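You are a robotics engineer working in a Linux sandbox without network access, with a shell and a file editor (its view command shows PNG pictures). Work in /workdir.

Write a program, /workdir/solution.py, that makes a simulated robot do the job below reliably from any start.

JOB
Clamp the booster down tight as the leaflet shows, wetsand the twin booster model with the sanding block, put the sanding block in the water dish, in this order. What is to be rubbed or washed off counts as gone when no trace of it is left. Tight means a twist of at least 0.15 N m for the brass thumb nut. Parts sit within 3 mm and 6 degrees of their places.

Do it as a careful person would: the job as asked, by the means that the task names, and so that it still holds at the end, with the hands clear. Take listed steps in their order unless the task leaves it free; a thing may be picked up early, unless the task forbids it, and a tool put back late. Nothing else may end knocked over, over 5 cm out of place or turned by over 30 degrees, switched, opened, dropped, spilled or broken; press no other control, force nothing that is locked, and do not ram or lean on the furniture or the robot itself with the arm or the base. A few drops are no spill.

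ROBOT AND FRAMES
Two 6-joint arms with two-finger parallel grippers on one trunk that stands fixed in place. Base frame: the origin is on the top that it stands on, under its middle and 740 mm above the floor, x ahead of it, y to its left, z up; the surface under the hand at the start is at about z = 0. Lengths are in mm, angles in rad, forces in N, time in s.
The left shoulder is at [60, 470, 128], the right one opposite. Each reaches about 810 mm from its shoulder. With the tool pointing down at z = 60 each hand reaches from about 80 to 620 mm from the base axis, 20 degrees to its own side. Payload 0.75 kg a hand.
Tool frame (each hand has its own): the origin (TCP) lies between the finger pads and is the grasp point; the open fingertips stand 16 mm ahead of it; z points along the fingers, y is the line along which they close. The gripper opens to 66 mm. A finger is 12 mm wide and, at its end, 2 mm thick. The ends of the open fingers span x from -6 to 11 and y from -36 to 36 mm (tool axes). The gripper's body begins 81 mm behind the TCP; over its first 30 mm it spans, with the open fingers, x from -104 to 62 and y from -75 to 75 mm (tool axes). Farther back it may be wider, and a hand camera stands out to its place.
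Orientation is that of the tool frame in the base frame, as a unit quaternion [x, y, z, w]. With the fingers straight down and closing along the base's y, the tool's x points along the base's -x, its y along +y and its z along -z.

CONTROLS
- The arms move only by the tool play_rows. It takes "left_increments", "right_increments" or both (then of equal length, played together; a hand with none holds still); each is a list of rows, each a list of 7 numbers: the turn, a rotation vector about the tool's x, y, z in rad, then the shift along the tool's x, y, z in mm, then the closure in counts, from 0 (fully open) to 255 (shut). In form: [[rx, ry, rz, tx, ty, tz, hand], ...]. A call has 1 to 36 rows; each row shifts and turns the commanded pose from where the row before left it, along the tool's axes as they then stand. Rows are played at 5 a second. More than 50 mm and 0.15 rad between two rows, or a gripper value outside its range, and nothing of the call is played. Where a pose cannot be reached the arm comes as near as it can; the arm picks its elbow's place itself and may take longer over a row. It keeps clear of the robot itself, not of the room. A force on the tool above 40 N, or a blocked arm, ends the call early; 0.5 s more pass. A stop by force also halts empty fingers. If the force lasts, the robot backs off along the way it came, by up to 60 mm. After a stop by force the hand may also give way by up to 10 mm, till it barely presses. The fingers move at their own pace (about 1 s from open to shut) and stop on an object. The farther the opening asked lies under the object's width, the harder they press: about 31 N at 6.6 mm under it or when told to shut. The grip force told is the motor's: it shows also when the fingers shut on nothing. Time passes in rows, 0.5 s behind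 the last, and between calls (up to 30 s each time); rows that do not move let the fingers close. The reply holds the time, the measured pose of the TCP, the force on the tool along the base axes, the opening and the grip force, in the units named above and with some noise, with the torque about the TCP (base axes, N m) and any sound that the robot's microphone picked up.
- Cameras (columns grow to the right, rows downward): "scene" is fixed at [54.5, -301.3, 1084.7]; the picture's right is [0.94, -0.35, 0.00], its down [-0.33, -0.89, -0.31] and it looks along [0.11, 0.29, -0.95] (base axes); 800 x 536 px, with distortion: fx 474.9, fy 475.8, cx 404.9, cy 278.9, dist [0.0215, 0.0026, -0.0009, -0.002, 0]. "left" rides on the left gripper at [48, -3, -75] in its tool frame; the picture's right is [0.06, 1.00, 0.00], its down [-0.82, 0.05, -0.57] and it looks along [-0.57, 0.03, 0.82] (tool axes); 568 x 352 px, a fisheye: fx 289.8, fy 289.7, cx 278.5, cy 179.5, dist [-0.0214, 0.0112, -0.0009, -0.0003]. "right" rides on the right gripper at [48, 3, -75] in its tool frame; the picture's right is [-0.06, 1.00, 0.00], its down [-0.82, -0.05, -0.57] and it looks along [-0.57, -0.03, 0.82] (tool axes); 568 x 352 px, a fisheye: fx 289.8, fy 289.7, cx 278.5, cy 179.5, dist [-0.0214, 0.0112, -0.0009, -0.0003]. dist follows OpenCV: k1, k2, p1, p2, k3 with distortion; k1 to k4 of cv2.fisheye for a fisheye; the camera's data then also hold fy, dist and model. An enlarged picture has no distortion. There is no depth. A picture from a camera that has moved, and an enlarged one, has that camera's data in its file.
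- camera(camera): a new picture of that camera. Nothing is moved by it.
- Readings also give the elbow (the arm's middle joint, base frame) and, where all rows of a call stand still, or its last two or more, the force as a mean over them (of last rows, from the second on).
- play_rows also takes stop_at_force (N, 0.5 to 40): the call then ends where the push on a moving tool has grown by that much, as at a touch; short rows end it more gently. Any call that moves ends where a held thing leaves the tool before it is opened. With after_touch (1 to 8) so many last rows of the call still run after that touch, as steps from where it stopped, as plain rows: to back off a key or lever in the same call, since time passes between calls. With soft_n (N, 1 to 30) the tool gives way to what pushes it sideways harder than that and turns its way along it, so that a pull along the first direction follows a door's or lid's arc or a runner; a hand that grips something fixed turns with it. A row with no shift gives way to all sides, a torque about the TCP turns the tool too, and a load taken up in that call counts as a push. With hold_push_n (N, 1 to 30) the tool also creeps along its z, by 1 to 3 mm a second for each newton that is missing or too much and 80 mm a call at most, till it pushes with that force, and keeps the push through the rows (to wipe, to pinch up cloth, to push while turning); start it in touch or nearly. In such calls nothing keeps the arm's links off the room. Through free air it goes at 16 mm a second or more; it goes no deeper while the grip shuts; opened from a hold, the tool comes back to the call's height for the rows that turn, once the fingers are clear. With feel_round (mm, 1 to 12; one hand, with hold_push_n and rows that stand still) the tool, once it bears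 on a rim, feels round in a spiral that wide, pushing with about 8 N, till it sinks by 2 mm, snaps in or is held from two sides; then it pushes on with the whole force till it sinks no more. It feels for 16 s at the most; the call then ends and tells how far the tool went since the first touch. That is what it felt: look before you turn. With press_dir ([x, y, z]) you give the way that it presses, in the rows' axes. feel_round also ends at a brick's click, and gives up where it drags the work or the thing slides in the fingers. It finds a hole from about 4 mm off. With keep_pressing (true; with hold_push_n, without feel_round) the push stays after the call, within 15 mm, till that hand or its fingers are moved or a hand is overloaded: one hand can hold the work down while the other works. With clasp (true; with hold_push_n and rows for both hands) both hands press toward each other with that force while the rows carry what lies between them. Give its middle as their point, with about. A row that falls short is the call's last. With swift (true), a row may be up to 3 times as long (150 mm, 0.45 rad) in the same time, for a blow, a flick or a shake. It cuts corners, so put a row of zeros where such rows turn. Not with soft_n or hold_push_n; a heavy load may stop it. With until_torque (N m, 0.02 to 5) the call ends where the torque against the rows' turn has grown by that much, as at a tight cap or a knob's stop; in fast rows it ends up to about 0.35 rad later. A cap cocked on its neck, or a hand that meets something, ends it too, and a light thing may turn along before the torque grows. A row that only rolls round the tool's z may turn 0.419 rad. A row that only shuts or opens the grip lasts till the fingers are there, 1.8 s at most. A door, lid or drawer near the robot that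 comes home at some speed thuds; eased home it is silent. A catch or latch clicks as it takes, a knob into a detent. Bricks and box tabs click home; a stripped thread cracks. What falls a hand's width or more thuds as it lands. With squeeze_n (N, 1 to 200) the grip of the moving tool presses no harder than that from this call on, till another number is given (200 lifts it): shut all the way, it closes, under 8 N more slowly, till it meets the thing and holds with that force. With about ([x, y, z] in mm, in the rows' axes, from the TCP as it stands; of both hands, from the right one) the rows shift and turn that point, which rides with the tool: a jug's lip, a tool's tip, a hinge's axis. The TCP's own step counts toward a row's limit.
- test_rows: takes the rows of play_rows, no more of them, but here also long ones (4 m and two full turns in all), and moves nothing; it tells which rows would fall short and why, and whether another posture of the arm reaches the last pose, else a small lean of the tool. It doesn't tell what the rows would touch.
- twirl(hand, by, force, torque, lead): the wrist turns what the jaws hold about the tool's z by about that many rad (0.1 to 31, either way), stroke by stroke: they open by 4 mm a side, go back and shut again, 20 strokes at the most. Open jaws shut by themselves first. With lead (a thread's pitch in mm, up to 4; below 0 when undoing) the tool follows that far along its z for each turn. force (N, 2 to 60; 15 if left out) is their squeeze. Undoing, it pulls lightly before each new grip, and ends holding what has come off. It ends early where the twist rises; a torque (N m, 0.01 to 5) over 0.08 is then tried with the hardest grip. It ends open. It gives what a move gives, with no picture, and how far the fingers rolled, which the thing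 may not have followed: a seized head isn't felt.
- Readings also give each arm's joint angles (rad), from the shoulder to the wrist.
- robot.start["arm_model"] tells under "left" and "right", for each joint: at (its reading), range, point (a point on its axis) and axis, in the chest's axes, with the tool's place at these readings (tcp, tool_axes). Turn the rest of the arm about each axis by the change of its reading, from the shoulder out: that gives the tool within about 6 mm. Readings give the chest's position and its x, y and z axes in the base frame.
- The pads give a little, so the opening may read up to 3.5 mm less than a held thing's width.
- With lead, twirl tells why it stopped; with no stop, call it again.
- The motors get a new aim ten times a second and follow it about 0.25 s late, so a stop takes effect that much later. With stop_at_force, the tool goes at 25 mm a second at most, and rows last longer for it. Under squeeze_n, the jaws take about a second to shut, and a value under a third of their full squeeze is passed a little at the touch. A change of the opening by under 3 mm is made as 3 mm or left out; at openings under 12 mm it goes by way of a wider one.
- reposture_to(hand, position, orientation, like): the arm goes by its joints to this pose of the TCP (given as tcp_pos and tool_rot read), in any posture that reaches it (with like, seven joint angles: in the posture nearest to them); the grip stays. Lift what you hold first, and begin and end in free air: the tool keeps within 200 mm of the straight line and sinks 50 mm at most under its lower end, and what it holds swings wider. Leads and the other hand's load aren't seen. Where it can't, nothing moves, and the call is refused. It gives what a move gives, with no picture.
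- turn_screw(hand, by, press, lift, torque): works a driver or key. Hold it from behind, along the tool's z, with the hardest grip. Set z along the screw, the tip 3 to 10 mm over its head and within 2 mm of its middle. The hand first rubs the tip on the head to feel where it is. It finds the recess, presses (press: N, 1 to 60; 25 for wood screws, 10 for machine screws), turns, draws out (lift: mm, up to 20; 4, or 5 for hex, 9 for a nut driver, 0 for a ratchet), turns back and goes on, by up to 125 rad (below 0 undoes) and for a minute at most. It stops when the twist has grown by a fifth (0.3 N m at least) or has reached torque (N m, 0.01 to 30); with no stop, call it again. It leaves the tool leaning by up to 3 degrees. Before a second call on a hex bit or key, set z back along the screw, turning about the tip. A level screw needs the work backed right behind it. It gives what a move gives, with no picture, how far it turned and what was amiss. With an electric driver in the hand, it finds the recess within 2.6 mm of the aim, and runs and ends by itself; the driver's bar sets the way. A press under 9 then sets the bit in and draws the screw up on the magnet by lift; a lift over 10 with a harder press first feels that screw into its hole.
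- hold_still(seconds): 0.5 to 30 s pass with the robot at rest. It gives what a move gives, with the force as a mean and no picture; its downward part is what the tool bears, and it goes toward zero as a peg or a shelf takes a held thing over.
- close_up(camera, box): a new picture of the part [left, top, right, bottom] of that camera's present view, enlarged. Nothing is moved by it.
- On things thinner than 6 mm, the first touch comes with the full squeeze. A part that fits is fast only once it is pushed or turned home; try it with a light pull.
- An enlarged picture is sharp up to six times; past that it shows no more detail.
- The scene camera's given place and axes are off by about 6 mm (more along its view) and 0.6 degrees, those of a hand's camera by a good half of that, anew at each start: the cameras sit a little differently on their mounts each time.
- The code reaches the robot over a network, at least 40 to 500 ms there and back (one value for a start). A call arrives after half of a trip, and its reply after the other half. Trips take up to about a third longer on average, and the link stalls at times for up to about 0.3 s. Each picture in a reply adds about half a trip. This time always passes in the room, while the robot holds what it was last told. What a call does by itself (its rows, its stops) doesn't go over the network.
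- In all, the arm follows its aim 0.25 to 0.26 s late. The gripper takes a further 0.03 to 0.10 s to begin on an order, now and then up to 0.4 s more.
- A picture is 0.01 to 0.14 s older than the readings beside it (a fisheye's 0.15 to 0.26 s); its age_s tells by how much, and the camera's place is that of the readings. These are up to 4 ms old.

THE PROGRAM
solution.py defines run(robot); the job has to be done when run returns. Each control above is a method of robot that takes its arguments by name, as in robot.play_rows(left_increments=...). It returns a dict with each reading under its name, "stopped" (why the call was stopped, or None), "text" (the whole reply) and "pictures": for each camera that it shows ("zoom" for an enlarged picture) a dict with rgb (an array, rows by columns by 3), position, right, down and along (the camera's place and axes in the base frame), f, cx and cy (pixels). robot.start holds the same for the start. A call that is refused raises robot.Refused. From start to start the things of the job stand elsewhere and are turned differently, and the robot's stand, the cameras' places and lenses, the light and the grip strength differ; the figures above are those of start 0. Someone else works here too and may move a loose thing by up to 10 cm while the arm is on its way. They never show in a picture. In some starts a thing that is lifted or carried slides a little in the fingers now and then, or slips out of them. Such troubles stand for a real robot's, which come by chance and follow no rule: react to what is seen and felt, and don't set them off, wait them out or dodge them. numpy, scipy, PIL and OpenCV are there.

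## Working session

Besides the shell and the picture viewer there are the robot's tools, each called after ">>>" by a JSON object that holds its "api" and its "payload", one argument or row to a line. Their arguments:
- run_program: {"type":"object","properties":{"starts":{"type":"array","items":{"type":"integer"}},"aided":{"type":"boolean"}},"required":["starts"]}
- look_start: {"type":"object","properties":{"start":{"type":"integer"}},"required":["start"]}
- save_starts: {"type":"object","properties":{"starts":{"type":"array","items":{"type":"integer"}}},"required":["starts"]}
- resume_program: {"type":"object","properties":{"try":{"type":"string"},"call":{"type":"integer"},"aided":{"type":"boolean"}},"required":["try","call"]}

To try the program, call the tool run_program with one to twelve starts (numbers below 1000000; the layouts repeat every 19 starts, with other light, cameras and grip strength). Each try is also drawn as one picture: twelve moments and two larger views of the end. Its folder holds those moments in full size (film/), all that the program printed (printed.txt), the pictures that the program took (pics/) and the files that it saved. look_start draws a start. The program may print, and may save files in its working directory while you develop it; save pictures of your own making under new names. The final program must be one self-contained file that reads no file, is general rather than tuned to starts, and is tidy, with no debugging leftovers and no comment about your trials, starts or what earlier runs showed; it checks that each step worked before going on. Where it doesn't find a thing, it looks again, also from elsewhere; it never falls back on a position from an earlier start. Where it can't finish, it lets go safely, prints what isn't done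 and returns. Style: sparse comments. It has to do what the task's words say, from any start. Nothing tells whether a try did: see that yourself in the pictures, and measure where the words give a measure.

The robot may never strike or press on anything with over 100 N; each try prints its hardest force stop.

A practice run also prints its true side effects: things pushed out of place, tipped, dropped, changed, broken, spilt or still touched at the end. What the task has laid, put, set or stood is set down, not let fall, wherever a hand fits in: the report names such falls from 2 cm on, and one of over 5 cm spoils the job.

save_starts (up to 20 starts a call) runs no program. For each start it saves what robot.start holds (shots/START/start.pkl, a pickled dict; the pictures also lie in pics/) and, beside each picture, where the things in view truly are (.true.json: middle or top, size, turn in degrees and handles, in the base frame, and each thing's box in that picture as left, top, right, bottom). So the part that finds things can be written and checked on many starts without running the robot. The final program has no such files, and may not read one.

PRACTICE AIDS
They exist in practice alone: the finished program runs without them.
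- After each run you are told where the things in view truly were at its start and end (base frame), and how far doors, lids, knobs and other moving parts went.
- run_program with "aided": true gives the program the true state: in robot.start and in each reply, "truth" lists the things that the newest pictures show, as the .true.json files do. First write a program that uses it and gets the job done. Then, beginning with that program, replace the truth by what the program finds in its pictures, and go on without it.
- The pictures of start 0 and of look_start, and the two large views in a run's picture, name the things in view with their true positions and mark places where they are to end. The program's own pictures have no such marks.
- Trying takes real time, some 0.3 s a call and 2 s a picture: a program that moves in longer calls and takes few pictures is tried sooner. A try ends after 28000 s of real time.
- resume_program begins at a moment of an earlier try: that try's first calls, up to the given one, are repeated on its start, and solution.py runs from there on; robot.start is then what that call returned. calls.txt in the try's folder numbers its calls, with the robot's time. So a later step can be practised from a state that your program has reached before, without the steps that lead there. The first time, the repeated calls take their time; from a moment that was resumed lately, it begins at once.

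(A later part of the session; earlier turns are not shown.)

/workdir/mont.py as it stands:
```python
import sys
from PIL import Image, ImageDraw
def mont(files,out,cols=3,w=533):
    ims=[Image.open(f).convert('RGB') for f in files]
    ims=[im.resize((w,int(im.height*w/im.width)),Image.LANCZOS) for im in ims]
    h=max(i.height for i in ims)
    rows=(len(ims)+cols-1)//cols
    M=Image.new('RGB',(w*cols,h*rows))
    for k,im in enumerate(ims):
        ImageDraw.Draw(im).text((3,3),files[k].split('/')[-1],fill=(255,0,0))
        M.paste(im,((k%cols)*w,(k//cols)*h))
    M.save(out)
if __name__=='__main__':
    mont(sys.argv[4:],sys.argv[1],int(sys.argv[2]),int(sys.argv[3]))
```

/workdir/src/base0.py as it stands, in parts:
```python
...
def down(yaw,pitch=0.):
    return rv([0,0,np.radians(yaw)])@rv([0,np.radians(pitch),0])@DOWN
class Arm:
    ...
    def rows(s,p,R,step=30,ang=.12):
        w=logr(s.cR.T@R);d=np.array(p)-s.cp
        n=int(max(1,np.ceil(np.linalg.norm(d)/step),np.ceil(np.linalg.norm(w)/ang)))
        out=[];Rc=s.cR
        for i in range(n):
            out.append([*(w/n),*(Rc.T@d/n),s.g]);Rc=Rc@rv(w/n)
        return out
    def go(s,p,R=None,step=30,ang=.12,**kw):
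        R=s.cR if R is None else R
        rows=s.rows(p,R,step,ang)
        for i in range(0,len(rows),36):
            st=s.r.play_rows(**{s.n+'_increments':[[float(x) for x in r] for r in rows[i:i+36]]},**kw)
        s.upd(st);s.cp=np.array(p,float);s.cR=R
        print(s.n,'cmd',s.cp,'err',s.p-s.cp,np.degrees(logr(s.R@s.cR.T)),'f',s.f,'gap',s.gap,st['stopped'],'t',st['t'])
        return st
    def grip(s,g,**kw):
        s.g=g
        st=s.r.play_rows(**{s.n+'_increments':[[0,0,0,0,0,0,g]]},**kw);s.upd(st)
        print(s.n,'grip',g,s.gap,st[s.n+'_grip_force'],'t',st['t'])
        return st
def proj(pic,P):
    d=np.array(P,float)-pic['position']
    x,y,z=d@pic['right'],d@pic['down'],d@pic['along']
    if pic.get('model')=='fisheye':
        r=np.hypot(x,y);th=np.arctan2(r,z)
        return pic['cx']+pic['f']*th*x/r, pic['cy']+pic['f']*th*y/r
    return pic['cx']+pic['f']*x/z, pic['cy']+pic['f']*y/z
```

View /workdir/v/a.png

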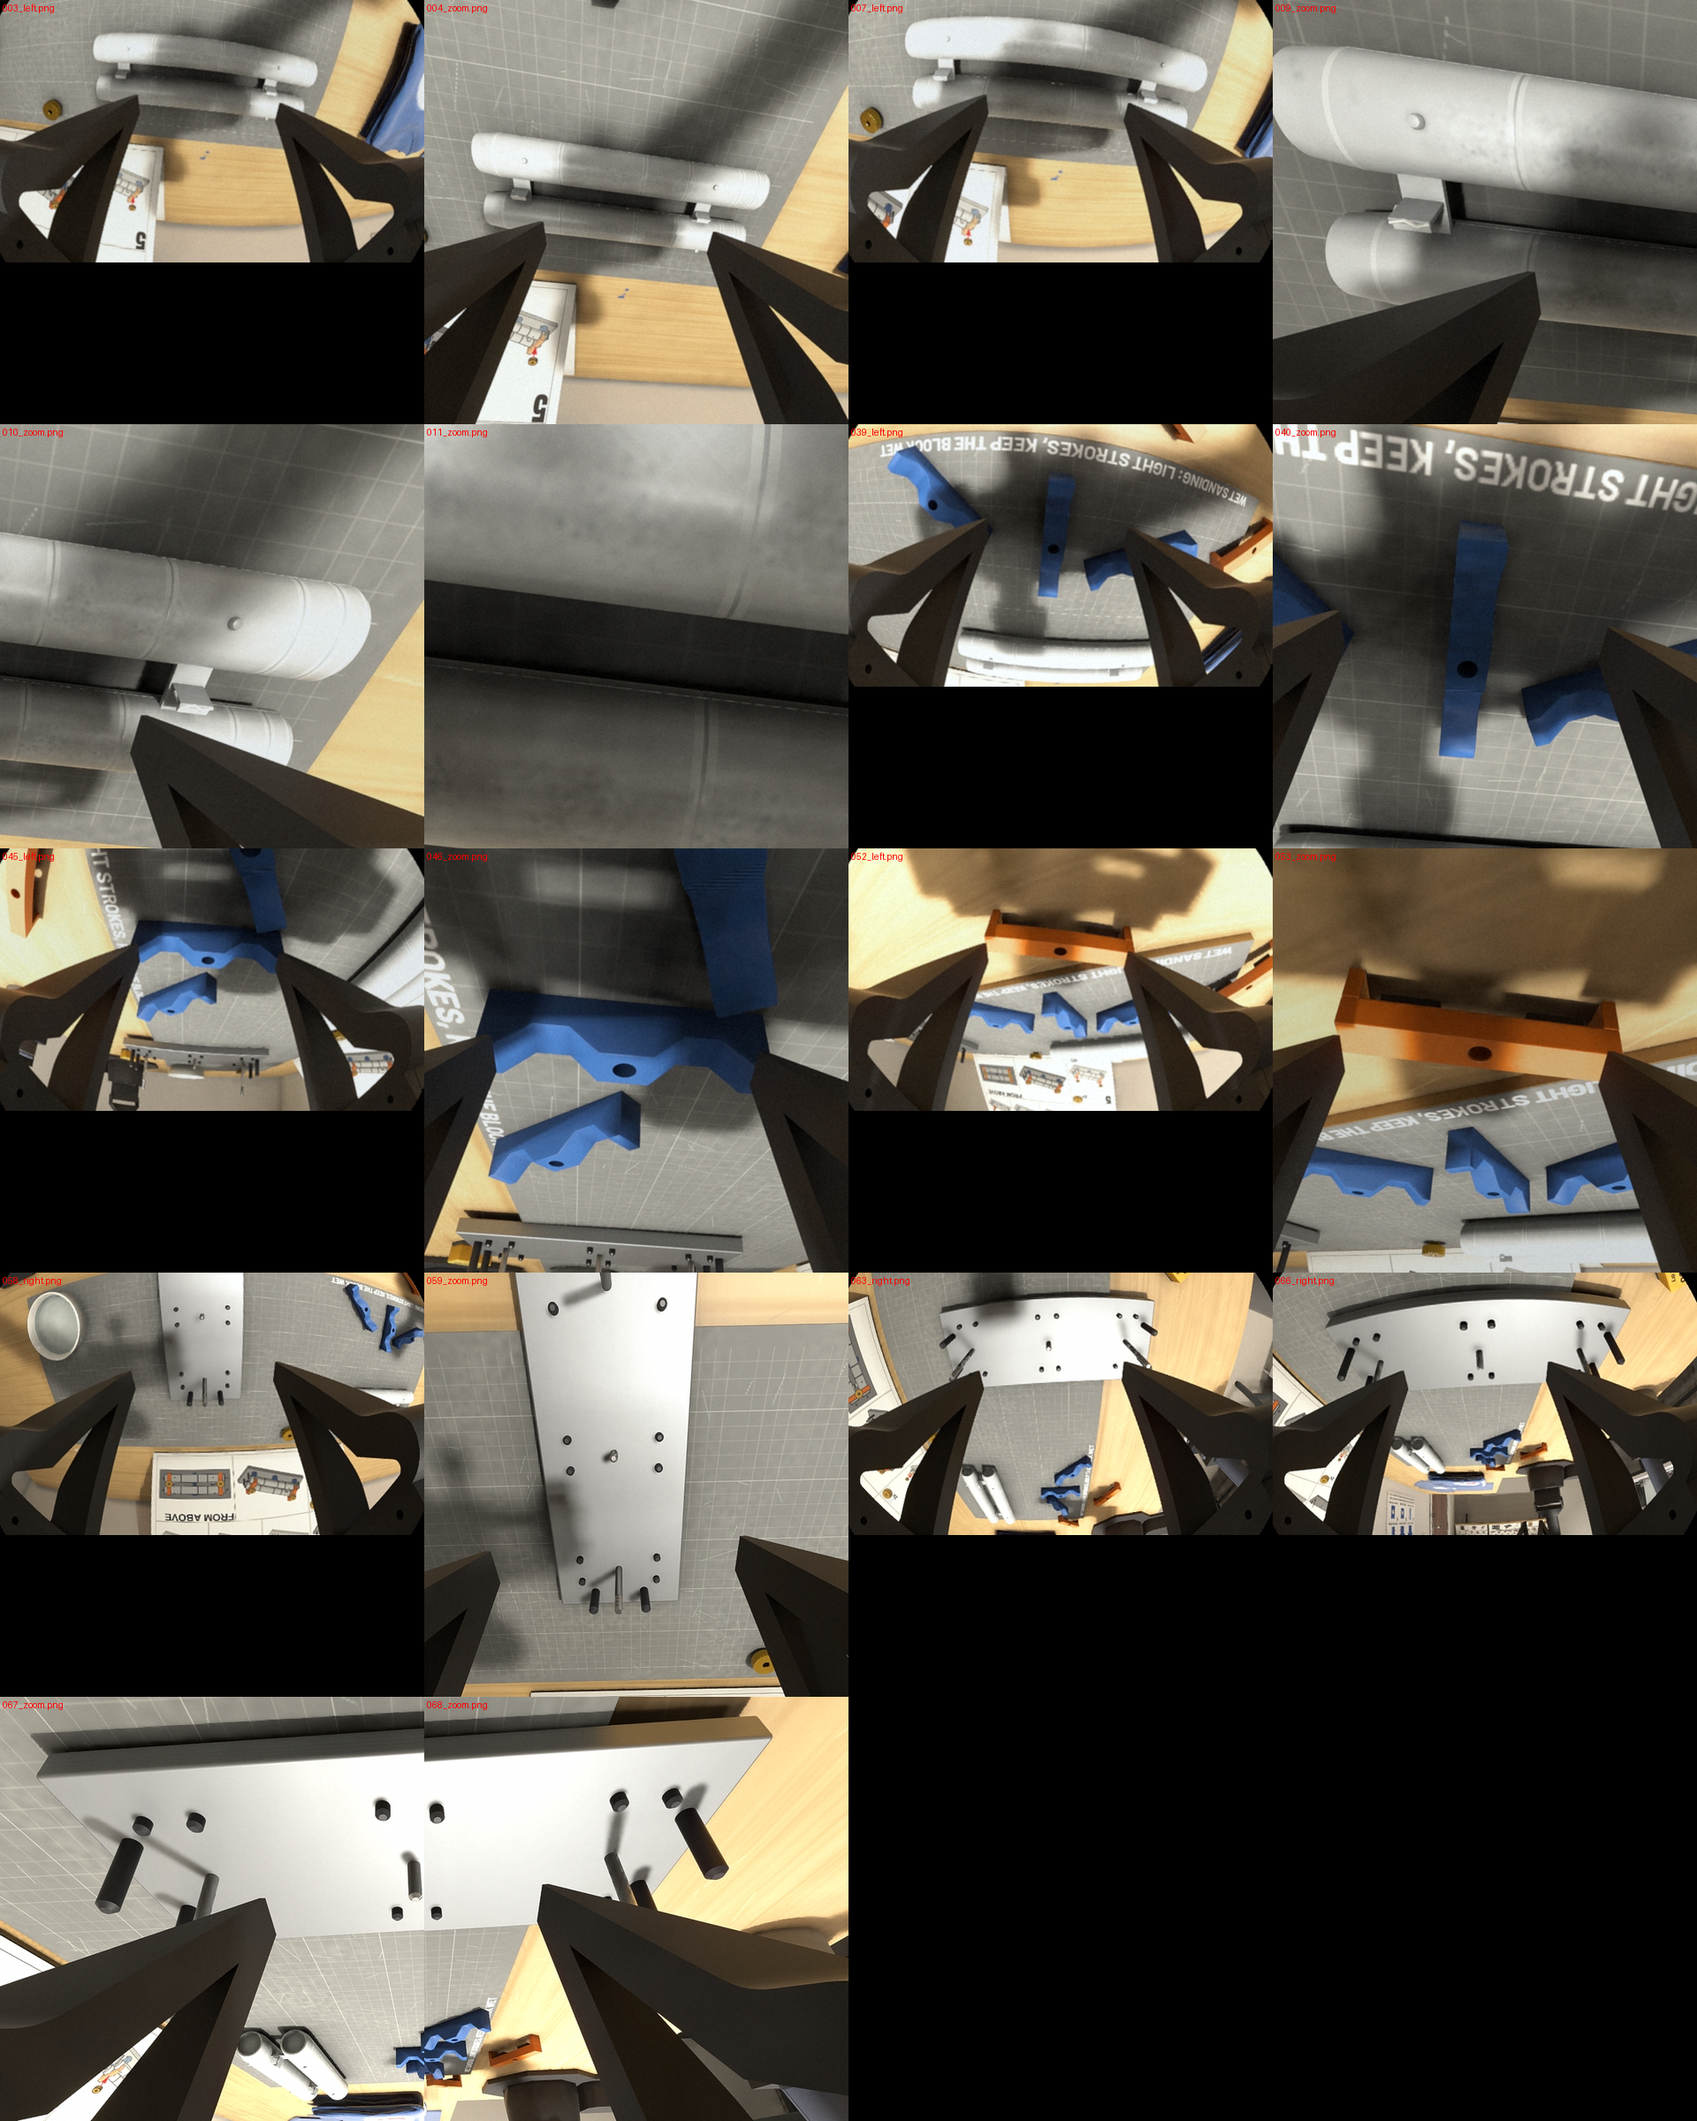

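```bash
cd /workdir; rm v/a.png; python3 mont.py v/a.png 2 800 runs/006_start1/pics/*zoom.png  runs/006_start3/pics/00[46]_zoom.png
```

```text
(no output)
```

View /workdir/v/a.png

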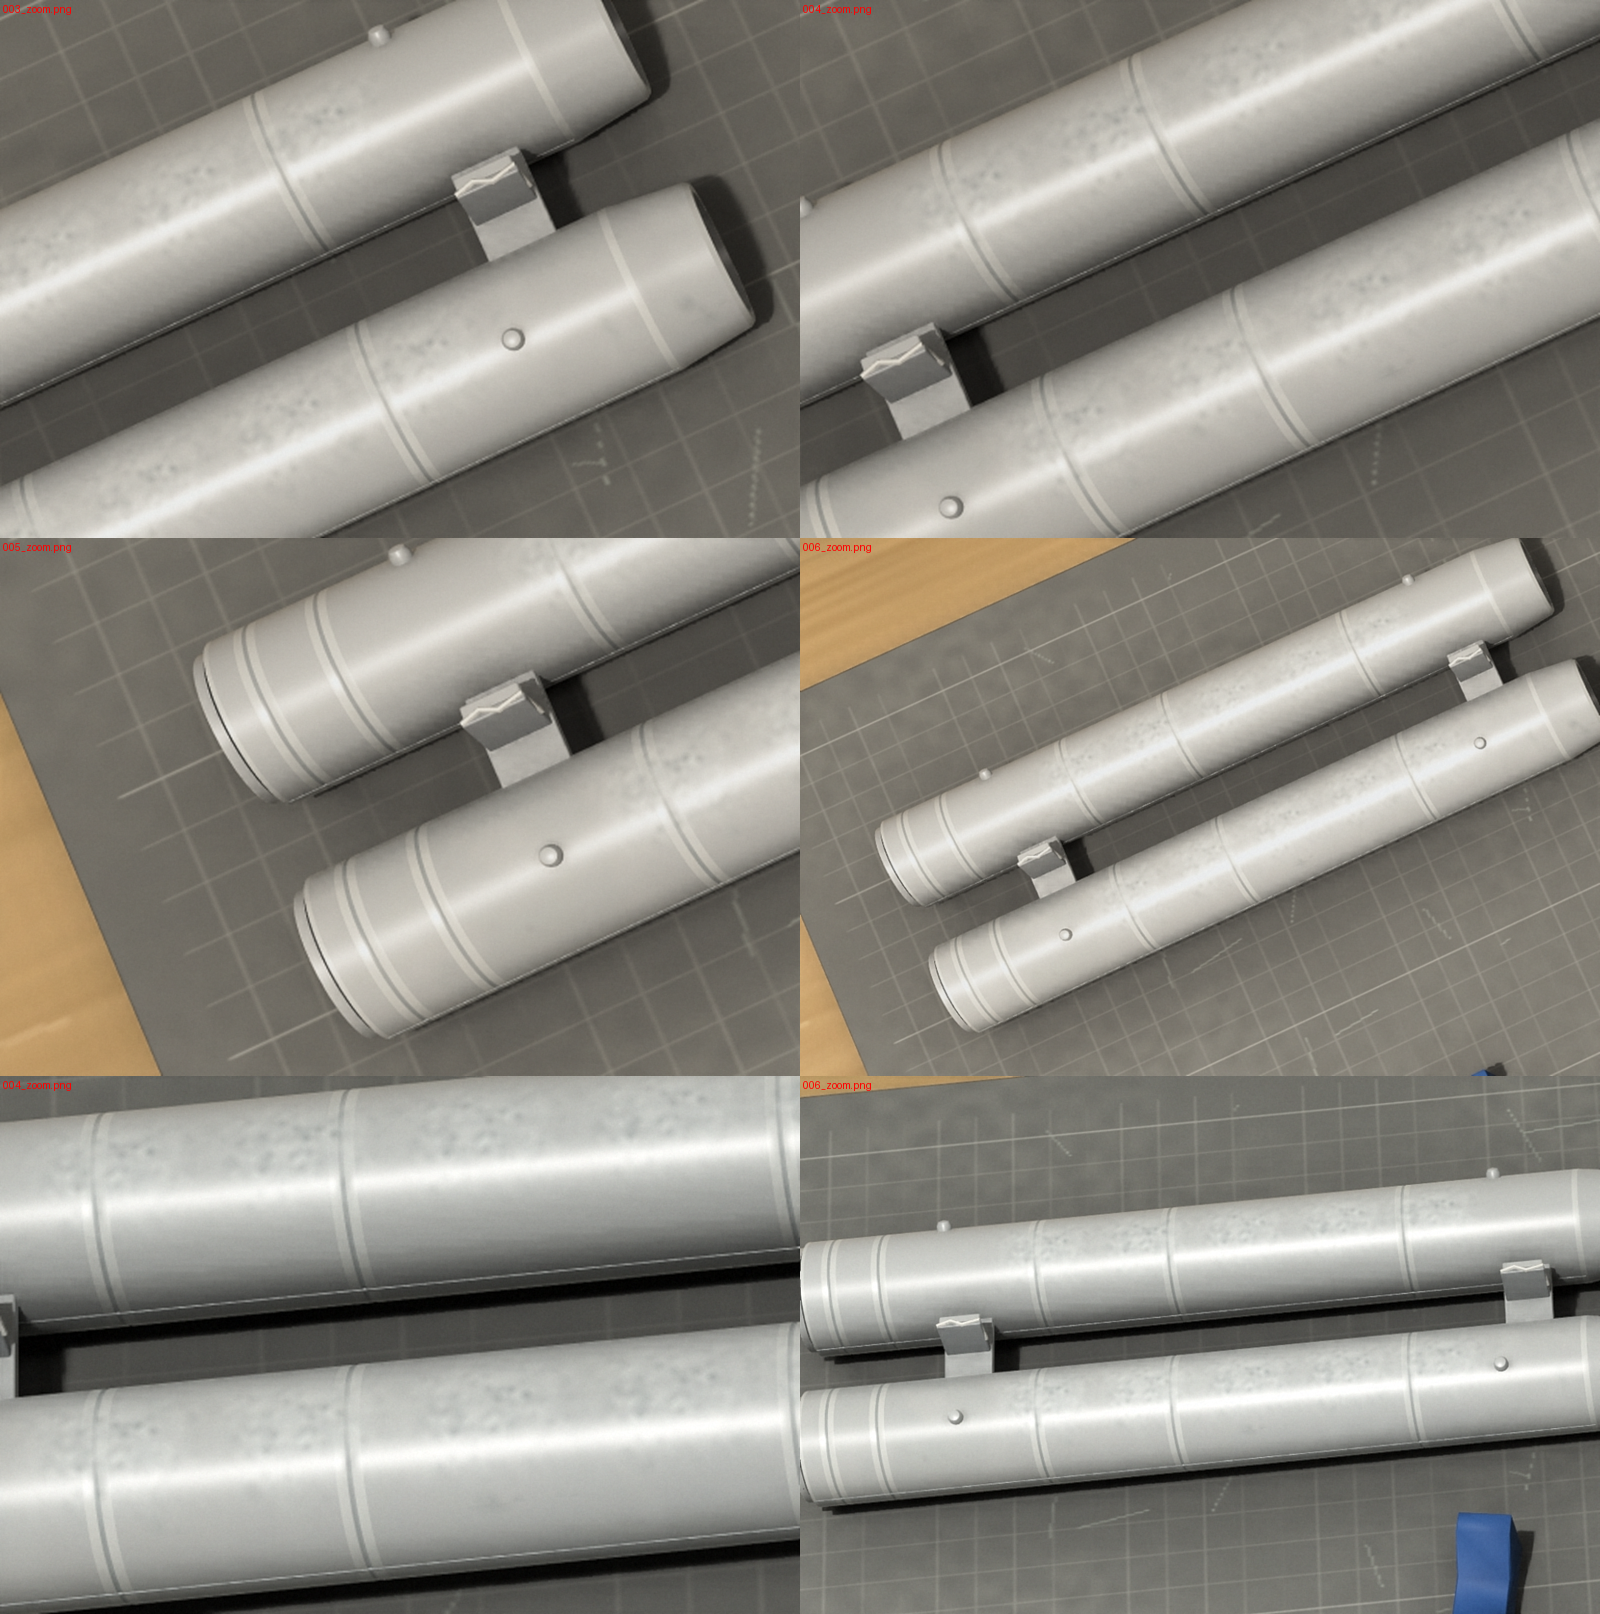

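```bash
cd /workdir; for f in runs/005_start1/pics/*zoom.json; do echo -n "$(basename $f) "; python3 -c "
import json,sys
from PIL import Image
j=json.load(open('$f'));print(Image.open('$f'.replace('json','png')).size,j)"; done; cat runs/005_start1/pics/066_right.json; ls -la --time-style=full-iso runs/005_start1 runs/005_start1/pics | awk '{print $7,$9}' | sort | sed -n '1,8p;$p'; which gcc cc g++ clang; python3 -c "import numba" ; pip list 2>/dev/null | head -60
```

```text
004_zoom.json (568, 568) {'position': [351.7, 194.4, 229.5], 'right': [-0.0634, 0.998, -0.006], 'down': [0.8126, 0.0552, 0.5802], 'along': [0.5793, 0.0319, -0.8145], 'f': 330.8, 'cx': 271.8, 'cy': 359.6, 'age_s': 0.221}
009_zoom.json (568, 568) {'position': [375.1, 195.8, 170.5], 'right': [-0.0605, 0.9981, -0.0098], 'down': [0.8145, 0.055, 0.5776], 'along': [0.5771, 0.0269, -0.8162], 'f': 601.6, 'cx': 555.2, 'cy': 478.4, 'age_s': 0.214}
010_zoom.json (568, 568) {'position': [375.1, 195.8, 170.5], 'right': [-0.0605, 0.9981, -0.0097], 'down': [0.8145, 0.055, 0.5776], 'along': [0.5771, 0.027, -0.8163], 'f': 577.7, 'cx': -11.2, 'cy': 475.9, 'age_s': 0.227}
011_zoom.json (568, 568) {'position': [375.1, 195.8, 170.5], 'right': [-0.0605, 0.9981, -0.0097], 'down': [0.8145, 0.055, 0.5776], 'along': [0.5771, 0.027, -0.8163], 'f': 1266.6, 'cx': 276.6, 'cy': 653.8, 'age_s': 0.206}
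040_zoom.json (568, 568) {'position': [194.7, 171.3, 140.9], 'right': [-0.0637, 0.9979, -0.0118], 'down': [0.8131, 0.0587, 0.5792], 'along': [0.5786, 0.0272, -0.8151], 'f': 523.7, 'cx': 267.5, 'cy': 349.7, 'age_s': 0.222}
046_zoom.json (568, 568) {'position': [263.2, 267.5, 100.2], 'right': [0.9986, 0.0504, -0.0158], 'down': [0.0384, -0.4882, 0.8719], 'along': [0.0362, -0.8713, -0.4895], 'f': 523.7, 'cx': 267.5, 'cy': 349.7, 'age_s': 0.214}
053_zoom.json (568, 568) {'position': [72.7, 263.5, 95.5], 'right': [0.4802, 0.8767, -0.0257], 'down': [0.4378, -0.2142, 0.8732], 'along': [0.7601, -0.4306, -0.4867], 'f': 523.7, 'cx': 267.5, 'cy': 349.7, 'age_s': 0.222}
059_zoom.json (568, 568) {'position': [229.6, -146.3, 311.3], 'right': [0.0607, 0.9981, -0.01], 'down': [0.8192, -0.044, 0.5718], 'along': [0.5702, -0.0429, -0.8204], 'f': 475.2, 'cx': 267.3, 'cy': 456.1, 'age_s': 0.181}
067_zoom.json (568, 568) {'position': [273.5, -294.2, 155.8], 'right': [-0.9984, 0.0503, 0.0279], 'down': [0.0494, 0.5009, 0.8641], 'along': [0.0294, 0.864, -0.5026], 'f': 537.7, 'cx': 557.0, 'cy': 363.8, 'age_s': 0.189}
068_zoom.json (568, 568) {'position': [273.5, -294.2, 155.8], 'right': [-0.9984, 0.0503, 0.0279], 'down': [0.0494, 0.5009, 0.8641], 'along': [0.0295, 0.864, -0.5026], 'f': 514.3, 'cx': -10.0, 'cy': 363.0, 'age_s': 0.168}
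{"position": [273.5, -294.1, 155.8], "right": [-0.9984, 0.0503, 0.0279], "down": [0.0494, 0.5009, 0.864], "along": [0.0294, 0.864, -0.5026], "f": 289.8, "cx": 278.5, "cy": 179.5, "fy": 289.7, "dist": [-0.0214, 0.0112, -0.0009, -0.0003], "model": "fisheye", "age_s": 0.176} 
 
 
 
 
00:00:00.000000000 000_left.json
00:00:00.000000000 000_left.png
00:00:00.000000000 000_right.json
18:49:30.336749391 ..which: no gcc in (/usr/local/sbin:/usr/local/bin:/usr/sbin:/usr/bin:/sbin:/bin)
which: no cc in (/usr/local/sbin:/usr/local/bin:/usr/sbin:/usr/bin:/sbin:/bin)
which: no g++ in (/usr/local/sbin:/usr/local/bin:/usr/sbin:/usr/bin:/sbin:/bin)
which: no clang in (/usr/local/sbin:/usr/local/bin:/usr/sbin:/usr/bin:/sbin:/bin)
Traceback (most recent call last):
  File "<string>", line 1, in <module>
    import numba
ModuleNotFoundError: No module named 'numba'
```

```bash
cd /workdir; cat src/base0.py - > solution.py <<'E'
def run(robot):
    L=Arm(robot,'left',robot.start);Rr=Arm(robot,'right',robot.start)
    def shots(a,P,h=(100,)):
        robot.hold_still(seconds=.5)
        pic=robot.camera(camera=a.n)['pictures'][a.n]
        u,v=proj(pic,P)
        for hh in h:
            robot.close_up(camera=a.n,box=[int(max(0,u-hh)),int(max(0,v-hh*.6)),int(min(568,u+hh)),int(min(352,v+hh*.6))])
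    def view(a,P,yaw,pitch,dist,h=(100,),up=None):
        R=down(yaw,pitch)
        d=R@np.array([-.76,0,.65]) if 0 else R@np.array([-.36,0,.93])
        p=np.array(P)-d*dist-R@np.array([48,0,-75])
        a.go([a.cp[0],a.cp[1],max(a.cp[2],150)])
        a.go([p[0],p[1],max(p[2],150)],R)
        a.go(p,R)
        shots(a,P,h)
    view(L,[265,174,20],-90,-50,150)
    view(L,[265,174,20],-90,20,150)
    view(L,[155,215,10],-32,-60,160)
    view(L,[155,215,10],-32,20,150)
    view(L,[425,200,24],-90,-35,260,(70,))
    view(L,[425,200,24],0,-45,210,(180,))
    view(L,[425,200,24],0,20,210,(180,))
    L.go([L.cp[0],L.cp[1],200])
    L.go([250,400,200],down(0))
    view(Rr,[275,-152,30],90,-45,270,(160,))
    view(Rr,[275,-152,30],90,20,270,(160,))
    view(Rr,[370,-152,60],90,-45,170,(90,))
    view(Rr,[425,-386,16],0,-50,140,(45,))
    view(Rr,[120,-261,12],49,-45,150,(70,))
    view(Rr,[260,-376,24],0,-30,210,(100,))
E
```

```text
(no output)
```

>>> {"api": "run_program", "payload": {
  "starts": [1],
  "aided": true
}}

```text
start 1: the program ran to its end; ended at 86 s after 80 calls; force stops 0; side effects: none; picture: runs/007_start1/film.png
truly, at the start (base frame, mm): cradle plate middle [275.0, -152.0, 51.0], turned 1.0 degrees; twin booster model middle [425.0, 200.0, 24.0], turned -90.0 degrees; blue saddle middle [242.0, 98.0, 19.0], turned -47.0 degrees; blue saddle middle [265.0, 174.0, 19.0], turned -89.0 degrees; blue saddle middle [272.0, 239.0, 19.0], turned -153.0 degrees; orange clamp bar middle [155.0, 215.0, 11.0], turned -32.0 degrees; orange clamp bar middle [243.0, 351.0, 15.0], turned 36.0 degrees; brass thumb nut middle [487.0, 4.0, 16.0], turned -114.0 degrees; brass thumb nut middle [425.0, -386.0, 16.0], turned -151.0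 degrees; sanding block middle [120.0, -261.0, 12.0], turned 139.0 degrees; wet dish top [260.0, -376.0, 13.0], turned -22.0 degrees; sanding board middle [360.0, -50.0, 4.0], turned -90.0 degrees; water dish middle [260.0, -376.0, 24.0], turned -22.0 degrees; cradle leaflet middle [635.0, -50.0, 133.0], turned -90.0 degrees
truly, at the end (base frame, mm): cradle plate middle [275.0, -152.0, 51.0], turned 1.0 degrees; twin booster model middle [425.0, 200.0, 24.0], turned -90.0 degrees; blue saddle middle [242.0, 98.0, 19.0], turned -47.0 degrees; blue saddle middle [265.0, 174.0, 19.0], turned -89.0 degrees; blue saddle middle [272.0, 239.0, 19.0], turned -153.0 degrees; orange clamp bar middle [155.0, 215.0, 11.0], turned -32.0 degrees; orange clamp bar middle [243.0, 351.0, 15.0], turned 36.0 degrees; brass thumb nut middle [487.0, 4.0, 16.0], turned -114.0 degrees; brass thumb nut middle [425.0, -386.0, 16.0], turned -151.0 degrees; sanding block middle [120.0, -261.0, 12.0], turned 139.0 degrees; wet dish top [260.0, -376.0, 13.0], turned -22.0 degrees; water dish middle [260.0, -376.0, 24.0], turned -22.0 degrees; folded blue t-shirt middle [387.0, 540.0, 31.0], turned -89.0 degrees; folded blue t-shirt middle [397.0, 544.0, 10.0], turned -91.0 degrees; sanding board middle [360.0, -50.0, 4.0], turned -90.0 degrees
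p 66.0 None t 43.4
left cmd [440.21 200.   146.48] err [-0.31  0.   18.02] [-0.54 -0.19  0.21] f [ 3.  -1.4  2.6] gap 66.0 None t 44.1
left cmd [440.21 200.   200.  ] err [-1.51  0.5  15.2 ] [-0.47 -0.08 -0.03] f [-10.    5.6  -3.9] gap 66.0 None t 46.3
left cmd [250. 400. 200.] err [-1.9 -1.1 15.8] [-0.8   0.34  0.11] f [ 2.5 -1.7  2.2] gap 66.0 None t 48.8
right cmd [ 318.4 -150.8  223.9] err [-0.1 -0.2 -0.1] [-0.    0.23 -0.12] f [ 0.3 -0.2 -0.5] gap 66.0 None t 49.6
right cmd [ 275.   -311.31  150.  ] err [0.2  0.81 2.6 ] [ 0.26 -0.75  0.13] f [0.1 0.5 2.3] gap 66.0 None t 53.2
right cmd [ 275.   -311.31  119.73] err [-0.7   1.31  3.57] [ 0.59 -0.55  0.47] f [ 0.  -0.1  2.5] gap 66.0 None t 54.1
right cmd [ 275.   -311.31  150.  ] err [-1.2   1.51 -4.3 ] [ 0.69  0.68 -0.16] f [-0.5 -0.2 -3.3] gap 66.0 None t 56.3
right cmd [ 275.   -138.    212.31] err [-0.1  -0.4   1.19] [ 0.29  0.15 -0.11] f [-4.2 -6.4 -3. ] gap 66.0 None t 58.9
right cmd [ 275.   -138.    212.31] err [ 0.1  -0.5   0.99] [ 0.12 -0.    0.  ] f [-3.3 -6.9 -3.1] gap 66.0 None t 59.7
right cmd [ 275.   -138.    212.31] err [ 0.1  -0.3   1.19] [ 0.22 -0.08  0.01] f [-2.2 -5.6 -2.6] gap 66.0 None t 61.7
right cmd [ 370.   -220.09  150.  ] err [ 0.4  -0.01  5.4 ] [-0.1  -0.75  0.13] f [0.2 0.5 1.5] gap 66.0 None t 64.2
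right cmd [ 370.   -220.09  109.43] err [0.3  0.99 6.17] [ 0.33 -0.32  0.13] f [ 1.4 -0.2  2.8] gap 66.0 None t 65.2
right cmd [ 370.   -220.09  150.  ] err [-1.5   0.49 -7.3 ] [-0.1   1.24 -0.45] f [ 0.6 -1.1 -4.9] gap 66.0 None t 67.3
right cmd [ 381.17 -386.    150.  ] err [-0.67 -0.9  -1.3 ] [ 0.51  0.56 -0.01] f [ 4.3  0.  -1. ] gap 66.0 None t 70.7
right cmd [ 381.17 -386.     49.64] err [2.63 1.2  3.26] [ 1.07 -0.57 -0.39] f [ 1.4 -0.4  3.5] gap 66.0 None t 72.2
right cmd [ 381.17 -386.    150.  ] err [-3.17 -1.1  -7.  ] [-0.15  0.61  0.06] f [ 1.1 -1.3 -3.3] gap 66.0 None t 74.7
right cmd [  87.29 -298.62  150.  ] err [ 3.11 -0.98 -1.9 ] [ 0.32 -1.01 -0.22] f [ 3.2 -1.3 -2.2] gap 66.0 None t 77.5
right cmd [  87.29 -298.62   53.37] err [ 1.91  1.52 26.53] [ 0.69 -0.39 -0.48] f [ 0.6 -1.6  3.4] gap 66.0 None t 78.8
right cmd [  87.29 -298.62  150.  ] err [ 2.91 -1.98 20.5 ] [ 0.16 -1.24  0.06] f [ 1.   0.8 -3.4] gap 66.0 None t 81.4
right cmd [ 175.95 -376.    150.  ] err [-0.45 -3.7  23.7 ] [ 0.36 -0.49 -0.02] f [-1.  -3.5 -1.2] gap 66.0 None t 83.6
right cmd [ 175.95 -376.    114.38] err [-0.25 -0.7  27.72] [ 1.09 -0.27 -0.07] f [ 0.2 -1.7  2.6] gap 66.0 None t 84.5
```

```bash
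cd /workdir; d=$(ls -d runs/* | tail -1); rm v/a.png; python3 mont.py v/a.png 4 450 $(ls $d/pics/*zoom.png)
```

```text
(no output)
```

View /workdir/v/a.png

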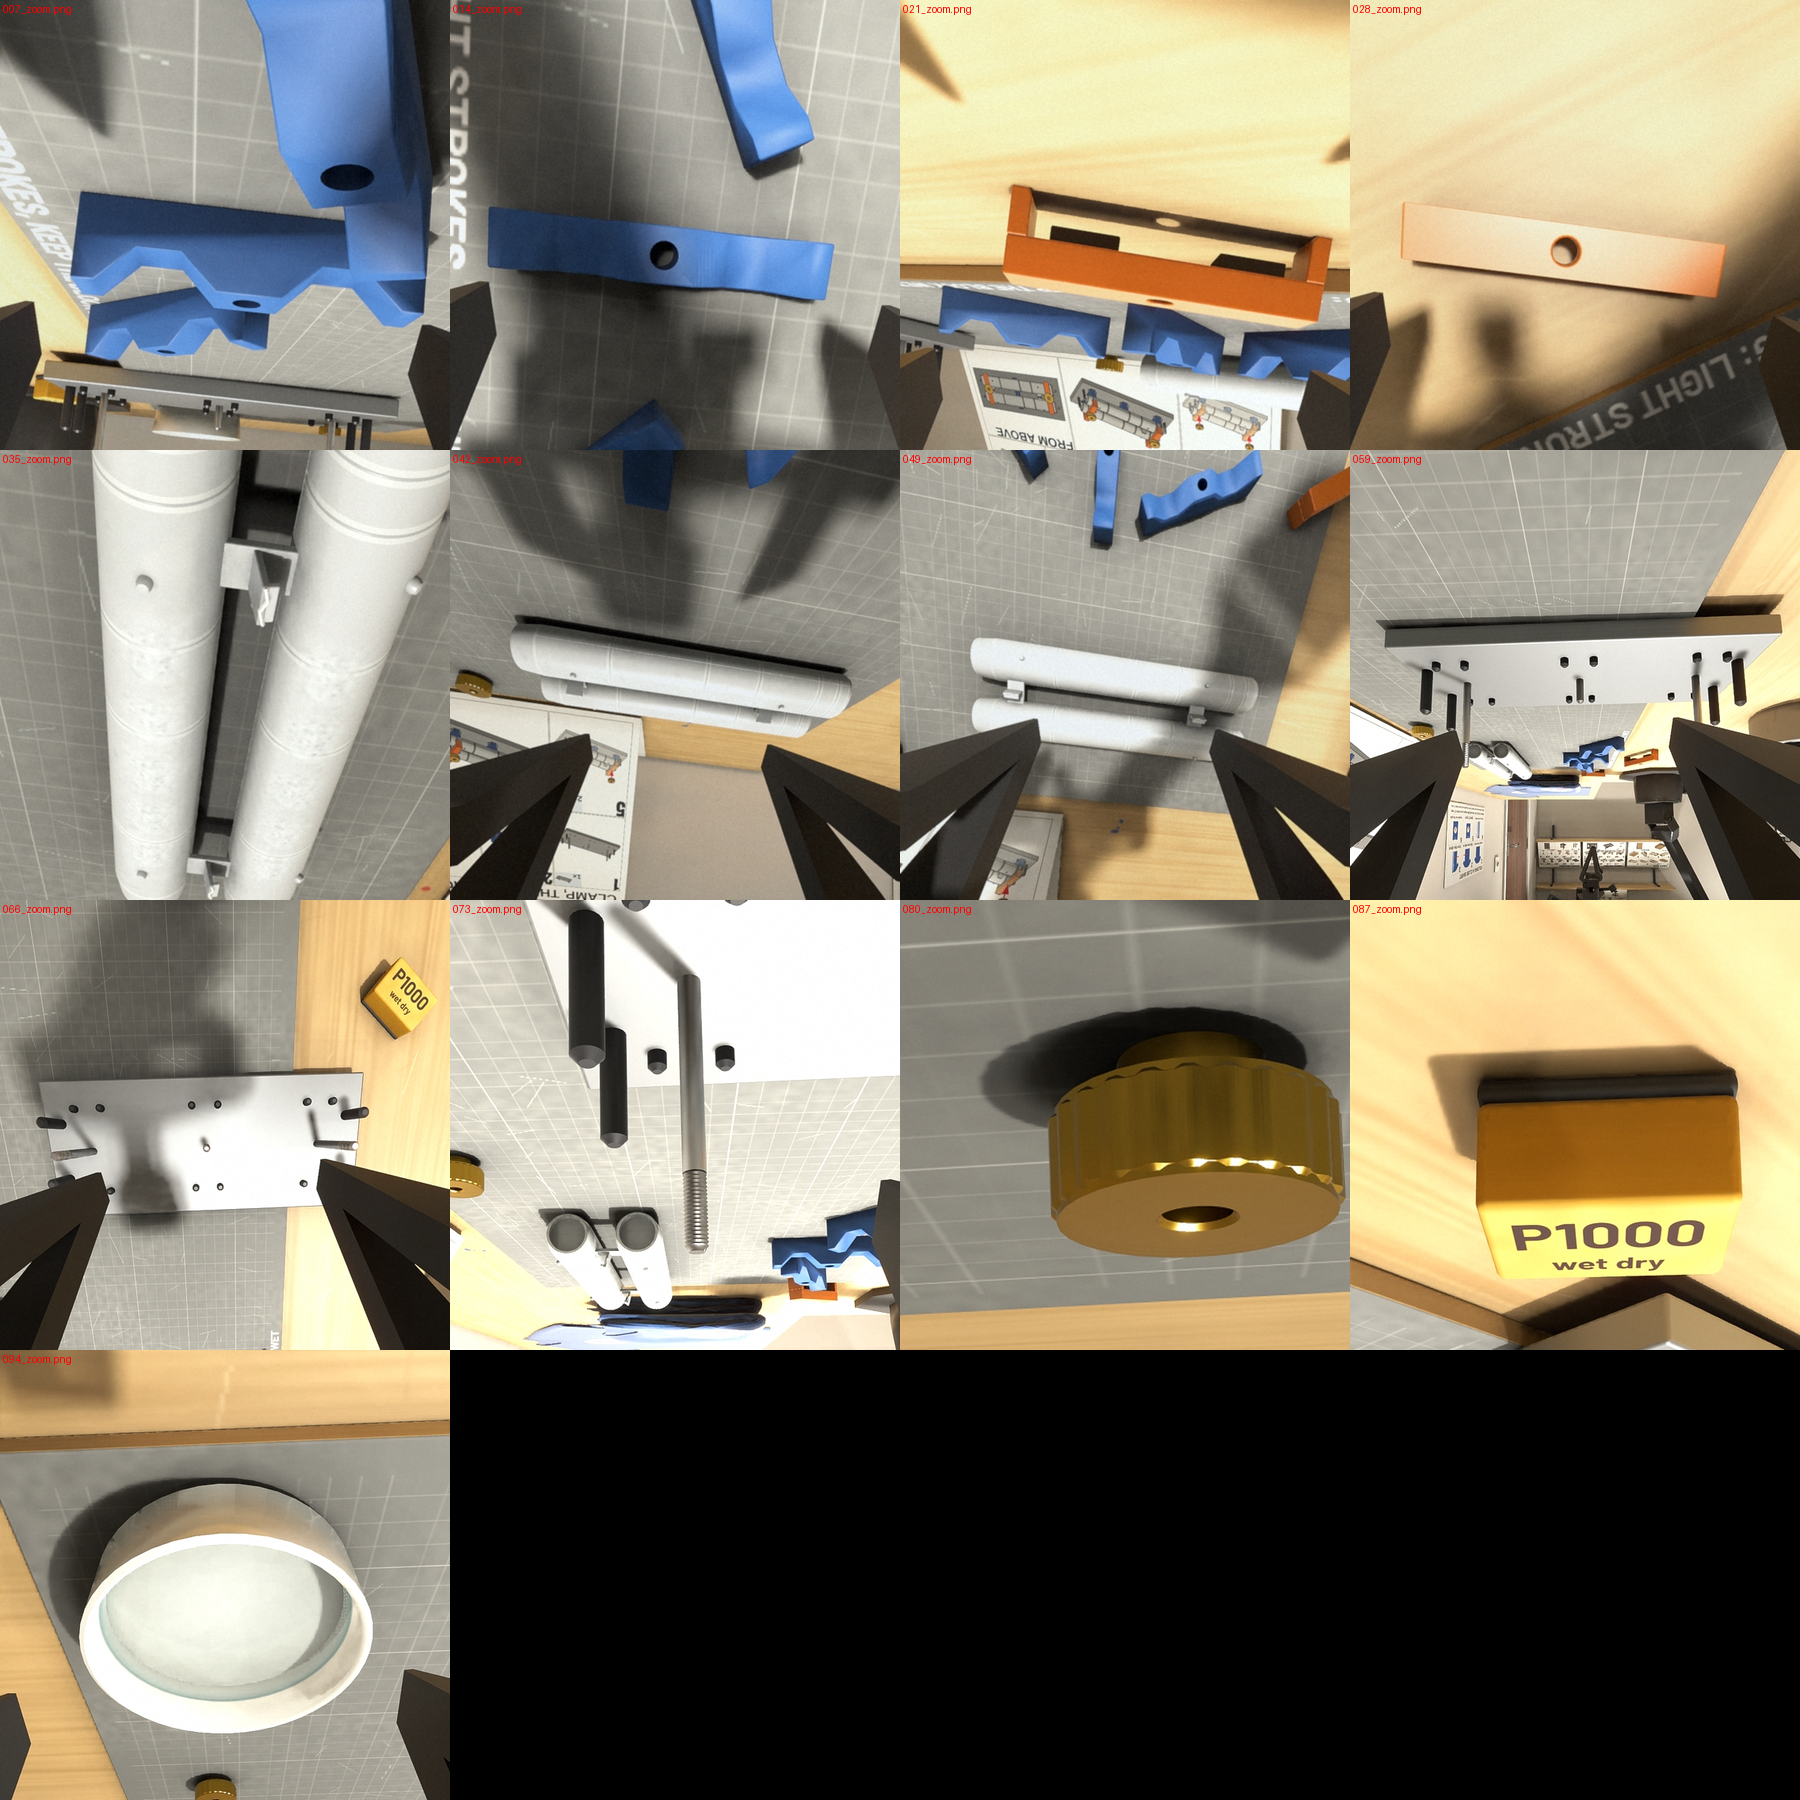

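```bash
cd /workdir; grep -n "err" runs/007_start1/printed.txt | sed -n '14,24p'; cat src/base0.py - > solution.py <<'E'
def run(robot):
    L=Arm(robot,'left',robot.start);Rr=Arm(robot,'right',robot.start)
    L.go([150,250,200],down(0,20))
    Rr.go([120,-200,200],down(0,20))
    for g in (0,80,150,200,255):
        for a in (L,Rr):
            a.grip(g)
            robot.hold_still(seconds=.5)
            robot.camera(camera=a.n)
            robot.close_up(camera=a.n,box=[158,60,398,300])
    L.grip(0)
    L.go([250,250,200],down(0))
    for p,R in (([500,-100,100],down(0)),([250,250,-30],down(0)),([250,250,20],down(0,-60)),([250,250,20],down(0,60)),([20,20,100],down(0)),([300,-150,200],down(0))):
        r=robot.test_rows(left_increments=[[float(x) for x in r] for r in L.rows(p,R,step=100,ang=.5)])
        print(p,{k:v for k,v in r.items() if k!='truth'})
    L.go([400,-50,150],down(0))
    print(L.st['text'][:400])
    L.go([250,250,200],down(0))
E
```

```text
14:left cmd [425.   333.03 150.  ] err [-4.   -0.23 13.8 ] [-0.15  0.33  0.24] f [-4.5  0.1 -0.8] gap 66.0 None t 31.2
15:left cmd [425.   333.03 134.48] err [-1.4  -1.53 20.22] [-0.56 -0.38 -0.13] f [0.6 0.  1.5] gap 66.0 None t 32.0
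16:left cmd [425.   333.03 150.  ] err [-2.5  -1.83  9.9 ] [-0.74  0.82 -0.09] f [ 0.6 -0.3 -3.4] gap 66.0 None t 33.9
17:left cmd [320.42 200.   150.  ] err [-0.72  3.5  14.8 ] [-0.41  0.08  0.08] f [-1.9  3.6 -1.4] gap 66.0 None t 37.3
18:left cmd [320.42 200.    89.55] err [ 2.28  0.3  21.15] [-0.77 -0.43  0.67] f [ 0.7 -0.1  3.5] gap 66.0 None t 38.5
19:left cmd [320.42 200.   150.  ] err [0.18 2.   9.1 ] [ 0.51  0.08 -0.04] f [ 0.3 -0.6 -2.8] gap 66.0 None t 40.8
20:left cmd [440.21 200.   150.  ] err [-1.21  0.7  15.8 ] [-0.3  -0.19  0.29] f [-7.8  5.6 -2. ] gap 66.0 None t 43.4
21:left cmd [440.21 200.   146.48] err [-0.31  0.   18.02] [-0.54 -0.19  0.21] f [ 3.  -1.4  2.6] gap 66.0 None t 44.1
22:left cmd [440.21 200.   200.  ] err [-1.51  0.5  15.2 ] [-0.47 -0.08 -0.03] f [-10.    5.6  -3.9] gap 66.0 None t 46.3
23:left cmd [250. 400. 200.] err [-1.9 -1.1 15.8] [-0.8   0.34  0.11] f [ 2.5 -1.7  2.2] gap 66.0 None t 48.8
24:right cmd [ 318.4 -150.8  223.9] err [-0.1 -0.2 -0.1] [-0.    0.23 -0.12] f [ 0.3 -0.2 -0.5] gap 66.0 None t 49.6
```

>>> {"api": "run_program", "payload": {
  "starts": [1]
}}

```text
start 1: the program ran to its end; ended at 35 s after 52 calls; force stops 0; side effects: none; picture: runs/008_start1/film.png
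truly, at the start (base frame, mm): cradle plate middle [275.0, -152.0, 51.0], turned 1.0 degrees; twin booster model middle [425.0, 200.0, 24.0], turned -90.0 degrees; blue saddle middle [242.0, 98.0, 19.0], turned -47.0 degrees; blue saddle middle [265.0, 174.0, 19.0], turned -89.0 degrees; blue saddle middle [272.0, 239.0, 19.0], turned -153.0 degrees; orange clamp bar middle [155.0, 215.0, 11.0], turned -32.0 degrees; orange clamp bar middle [243.0, 351.0, 15.0], turned 36.0 degrees; brass thumb nut middle [487.0, 4.0, 16.0], turned -114.0 degrees; brass thumb nut middle [425.0, -386.0, 16.0], turned -151.0 degrees; sanding block middle [120.0, -261.0, 12.0], turned 139.0 degrees; wet dish top [260.0, -376.0, 13.0], turned -22.0 degrees; sanding board middle [360.0, -50.0, 4.0], turned -90.0 degrees; water dish middle [260.0, -376.0, 24.0], turned -22.0 degrees; cradle leaflet middle [635.0, -50.0, 133.0], turned -90.0 degrees
truly, at the end (base frame, mm): cradle plate middle [275.0, -152.0, 51.0], turned 1.0 degrees; twin booster model middle [425.0, 200.0, 24.0], turned -90.0 degrees; blue saddle middle [242.0, 98.0, 19.0], turned -47.0 degrees; blue saddle middle [265.0, 174.0, 19.0], turned -89.0 degrees; blue saddle middle [272.0, 239.0, 19.0], turned -153.0 degrees; orange clamp bar middle [155.0, 215.0, 11.0], turned -32.0 degrees; orange clamp bar middle [243.0, 351.0, 15.0], turned 36.0 degrees; brass thumb nut middle [487.0, 4.0, 16.0], turned -114.0 degrees; brass thumb nut middle [425.0, -386.0, 16.0], turned -151.0 degrees; sanding block middle [120.0, -261.0, 12.0], turned 139.0 degrees; water dish middle [260.0, -376.0, 24.0], turned -22.0 degrees; folded blue t-shirt middle [387.0, 540.0, 31.0], turned -89.0 degrees; sanding board middle [360.0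, -50.0, 4.0], turned -90.0 degrees; folded blue t-shirt middle [397.0, 544.0, 10.0], turned -91.0 degrees
one t 4.1
left grip 0 66.0 0.0 t 4.9
right grip 0 66.0 0.0 t 6.8
left grip 80 45.0 0.0 t 9.0
right grip 80 45.0 0.1 t 11.3
left grip 150 27.0 0.0 t 13.5
right grip 150 27.0 0.0 t 15.7
left grip 200 14.0 0.0 t 17.8
right grip 200 14.0 0.0 t 20.0
left grip 255 0.0 25.3 t 22.2
right grip 255 0.0 25.2 t 24.4
left grip 0 66.0 0.1 t 27.1
left cmd [250. 250. 200.] err [-3.5  0.1  0.4] [-0.23  0.23  0.  ] f [-1.7  3.5 -0.9] gap 66.0 None t 28.6
[500, -100, 100] {'stopped': None, 'text': 'left hand would fall short: row 4, 5 (row 4: the arm is stretched; short by 69.0 mm and 0.0 rad; no clear posture reaches the last pose from here)', 'left hand would fall short': 'row 4, 5 (row 4: the arm is stretched; short by 69.0 mm and 0.0 rad; no clear posture reaches the last pose from here)', 'pictures': {}}
[250, 250, -30] {'stopped': None, 'text': 'every row is in reach', 'every row is in reach': '', 'pictures': {}}
[250, 250, 20] {'stopped': None, 'text': 'every row is in reach', 'every row is in reach': '', 'pictures': {}}
[250, 250, 20] {'stopped': None, 'text': 'every row is in reach', 'every row is in reach': '', 'pictures': {}}
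[20, 20, 100] {'stopped': None, 'text': "left hand would fall short: row 4 (row 4: the arm would meet the robot's body; short by 18.0 mm and 0.0 rad; no clear posture reaches the last pose from here)", 'left hand would fall short': "row 4 (row 4: the arm would meet the robot's body; short by 18.0 mm and 0.0 rad; no clear posture reaches the last pose from here)", 'pictures': {}}
[300, -150, 200] {'stopped': None, 'text': 'left hand would fall short: row 4, 5 (row 4: the arm is stretched; short by 50.0 mm and 0.0 rad; no clear posture reaches the last pose from here)', 'left hand would fall short': 'row 4, 5 (row 4: the arm is stretched; short by 50.0 mm and 0.0 rad; no clear posture reaches the last pose from here)', 'pictures': {}}
left cmd [400. -50. 150.] err [-27.8  55.9  10.8] [-0.11  0.    0.  ] f [-3.3  3.9 -0.1] gap 66.0 None t 31.6
t: 31.6
left_tcp_pos: [372.2, 5.9, 160.8]
left_tool_rot: [0.0, 1.0, -0.001, 0.0]
left_force: [-3.3, 3.9, -0.1]
left_wrist_torque: [-0.18, -0.01, -0.04]
left_finger_gap: 66.0
left_grip_force: 0.1
left_joint angles: [0.977, 0.955, 0.0, 0.248, 0.002, 1.939, 0.977]
left_elbow: [216.2, 237.9, 252.8]
left hand out of reach, approached as far as the arm can: row 10 (row 10: the arm is stretched; short by
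left cmd [250. 250. 200.] err [-28.7  54.7  10.1] [-0.34 -0.34  0.11] f [ 3.2 -2.6  1.6] gap 66.0 None t 34.8
```

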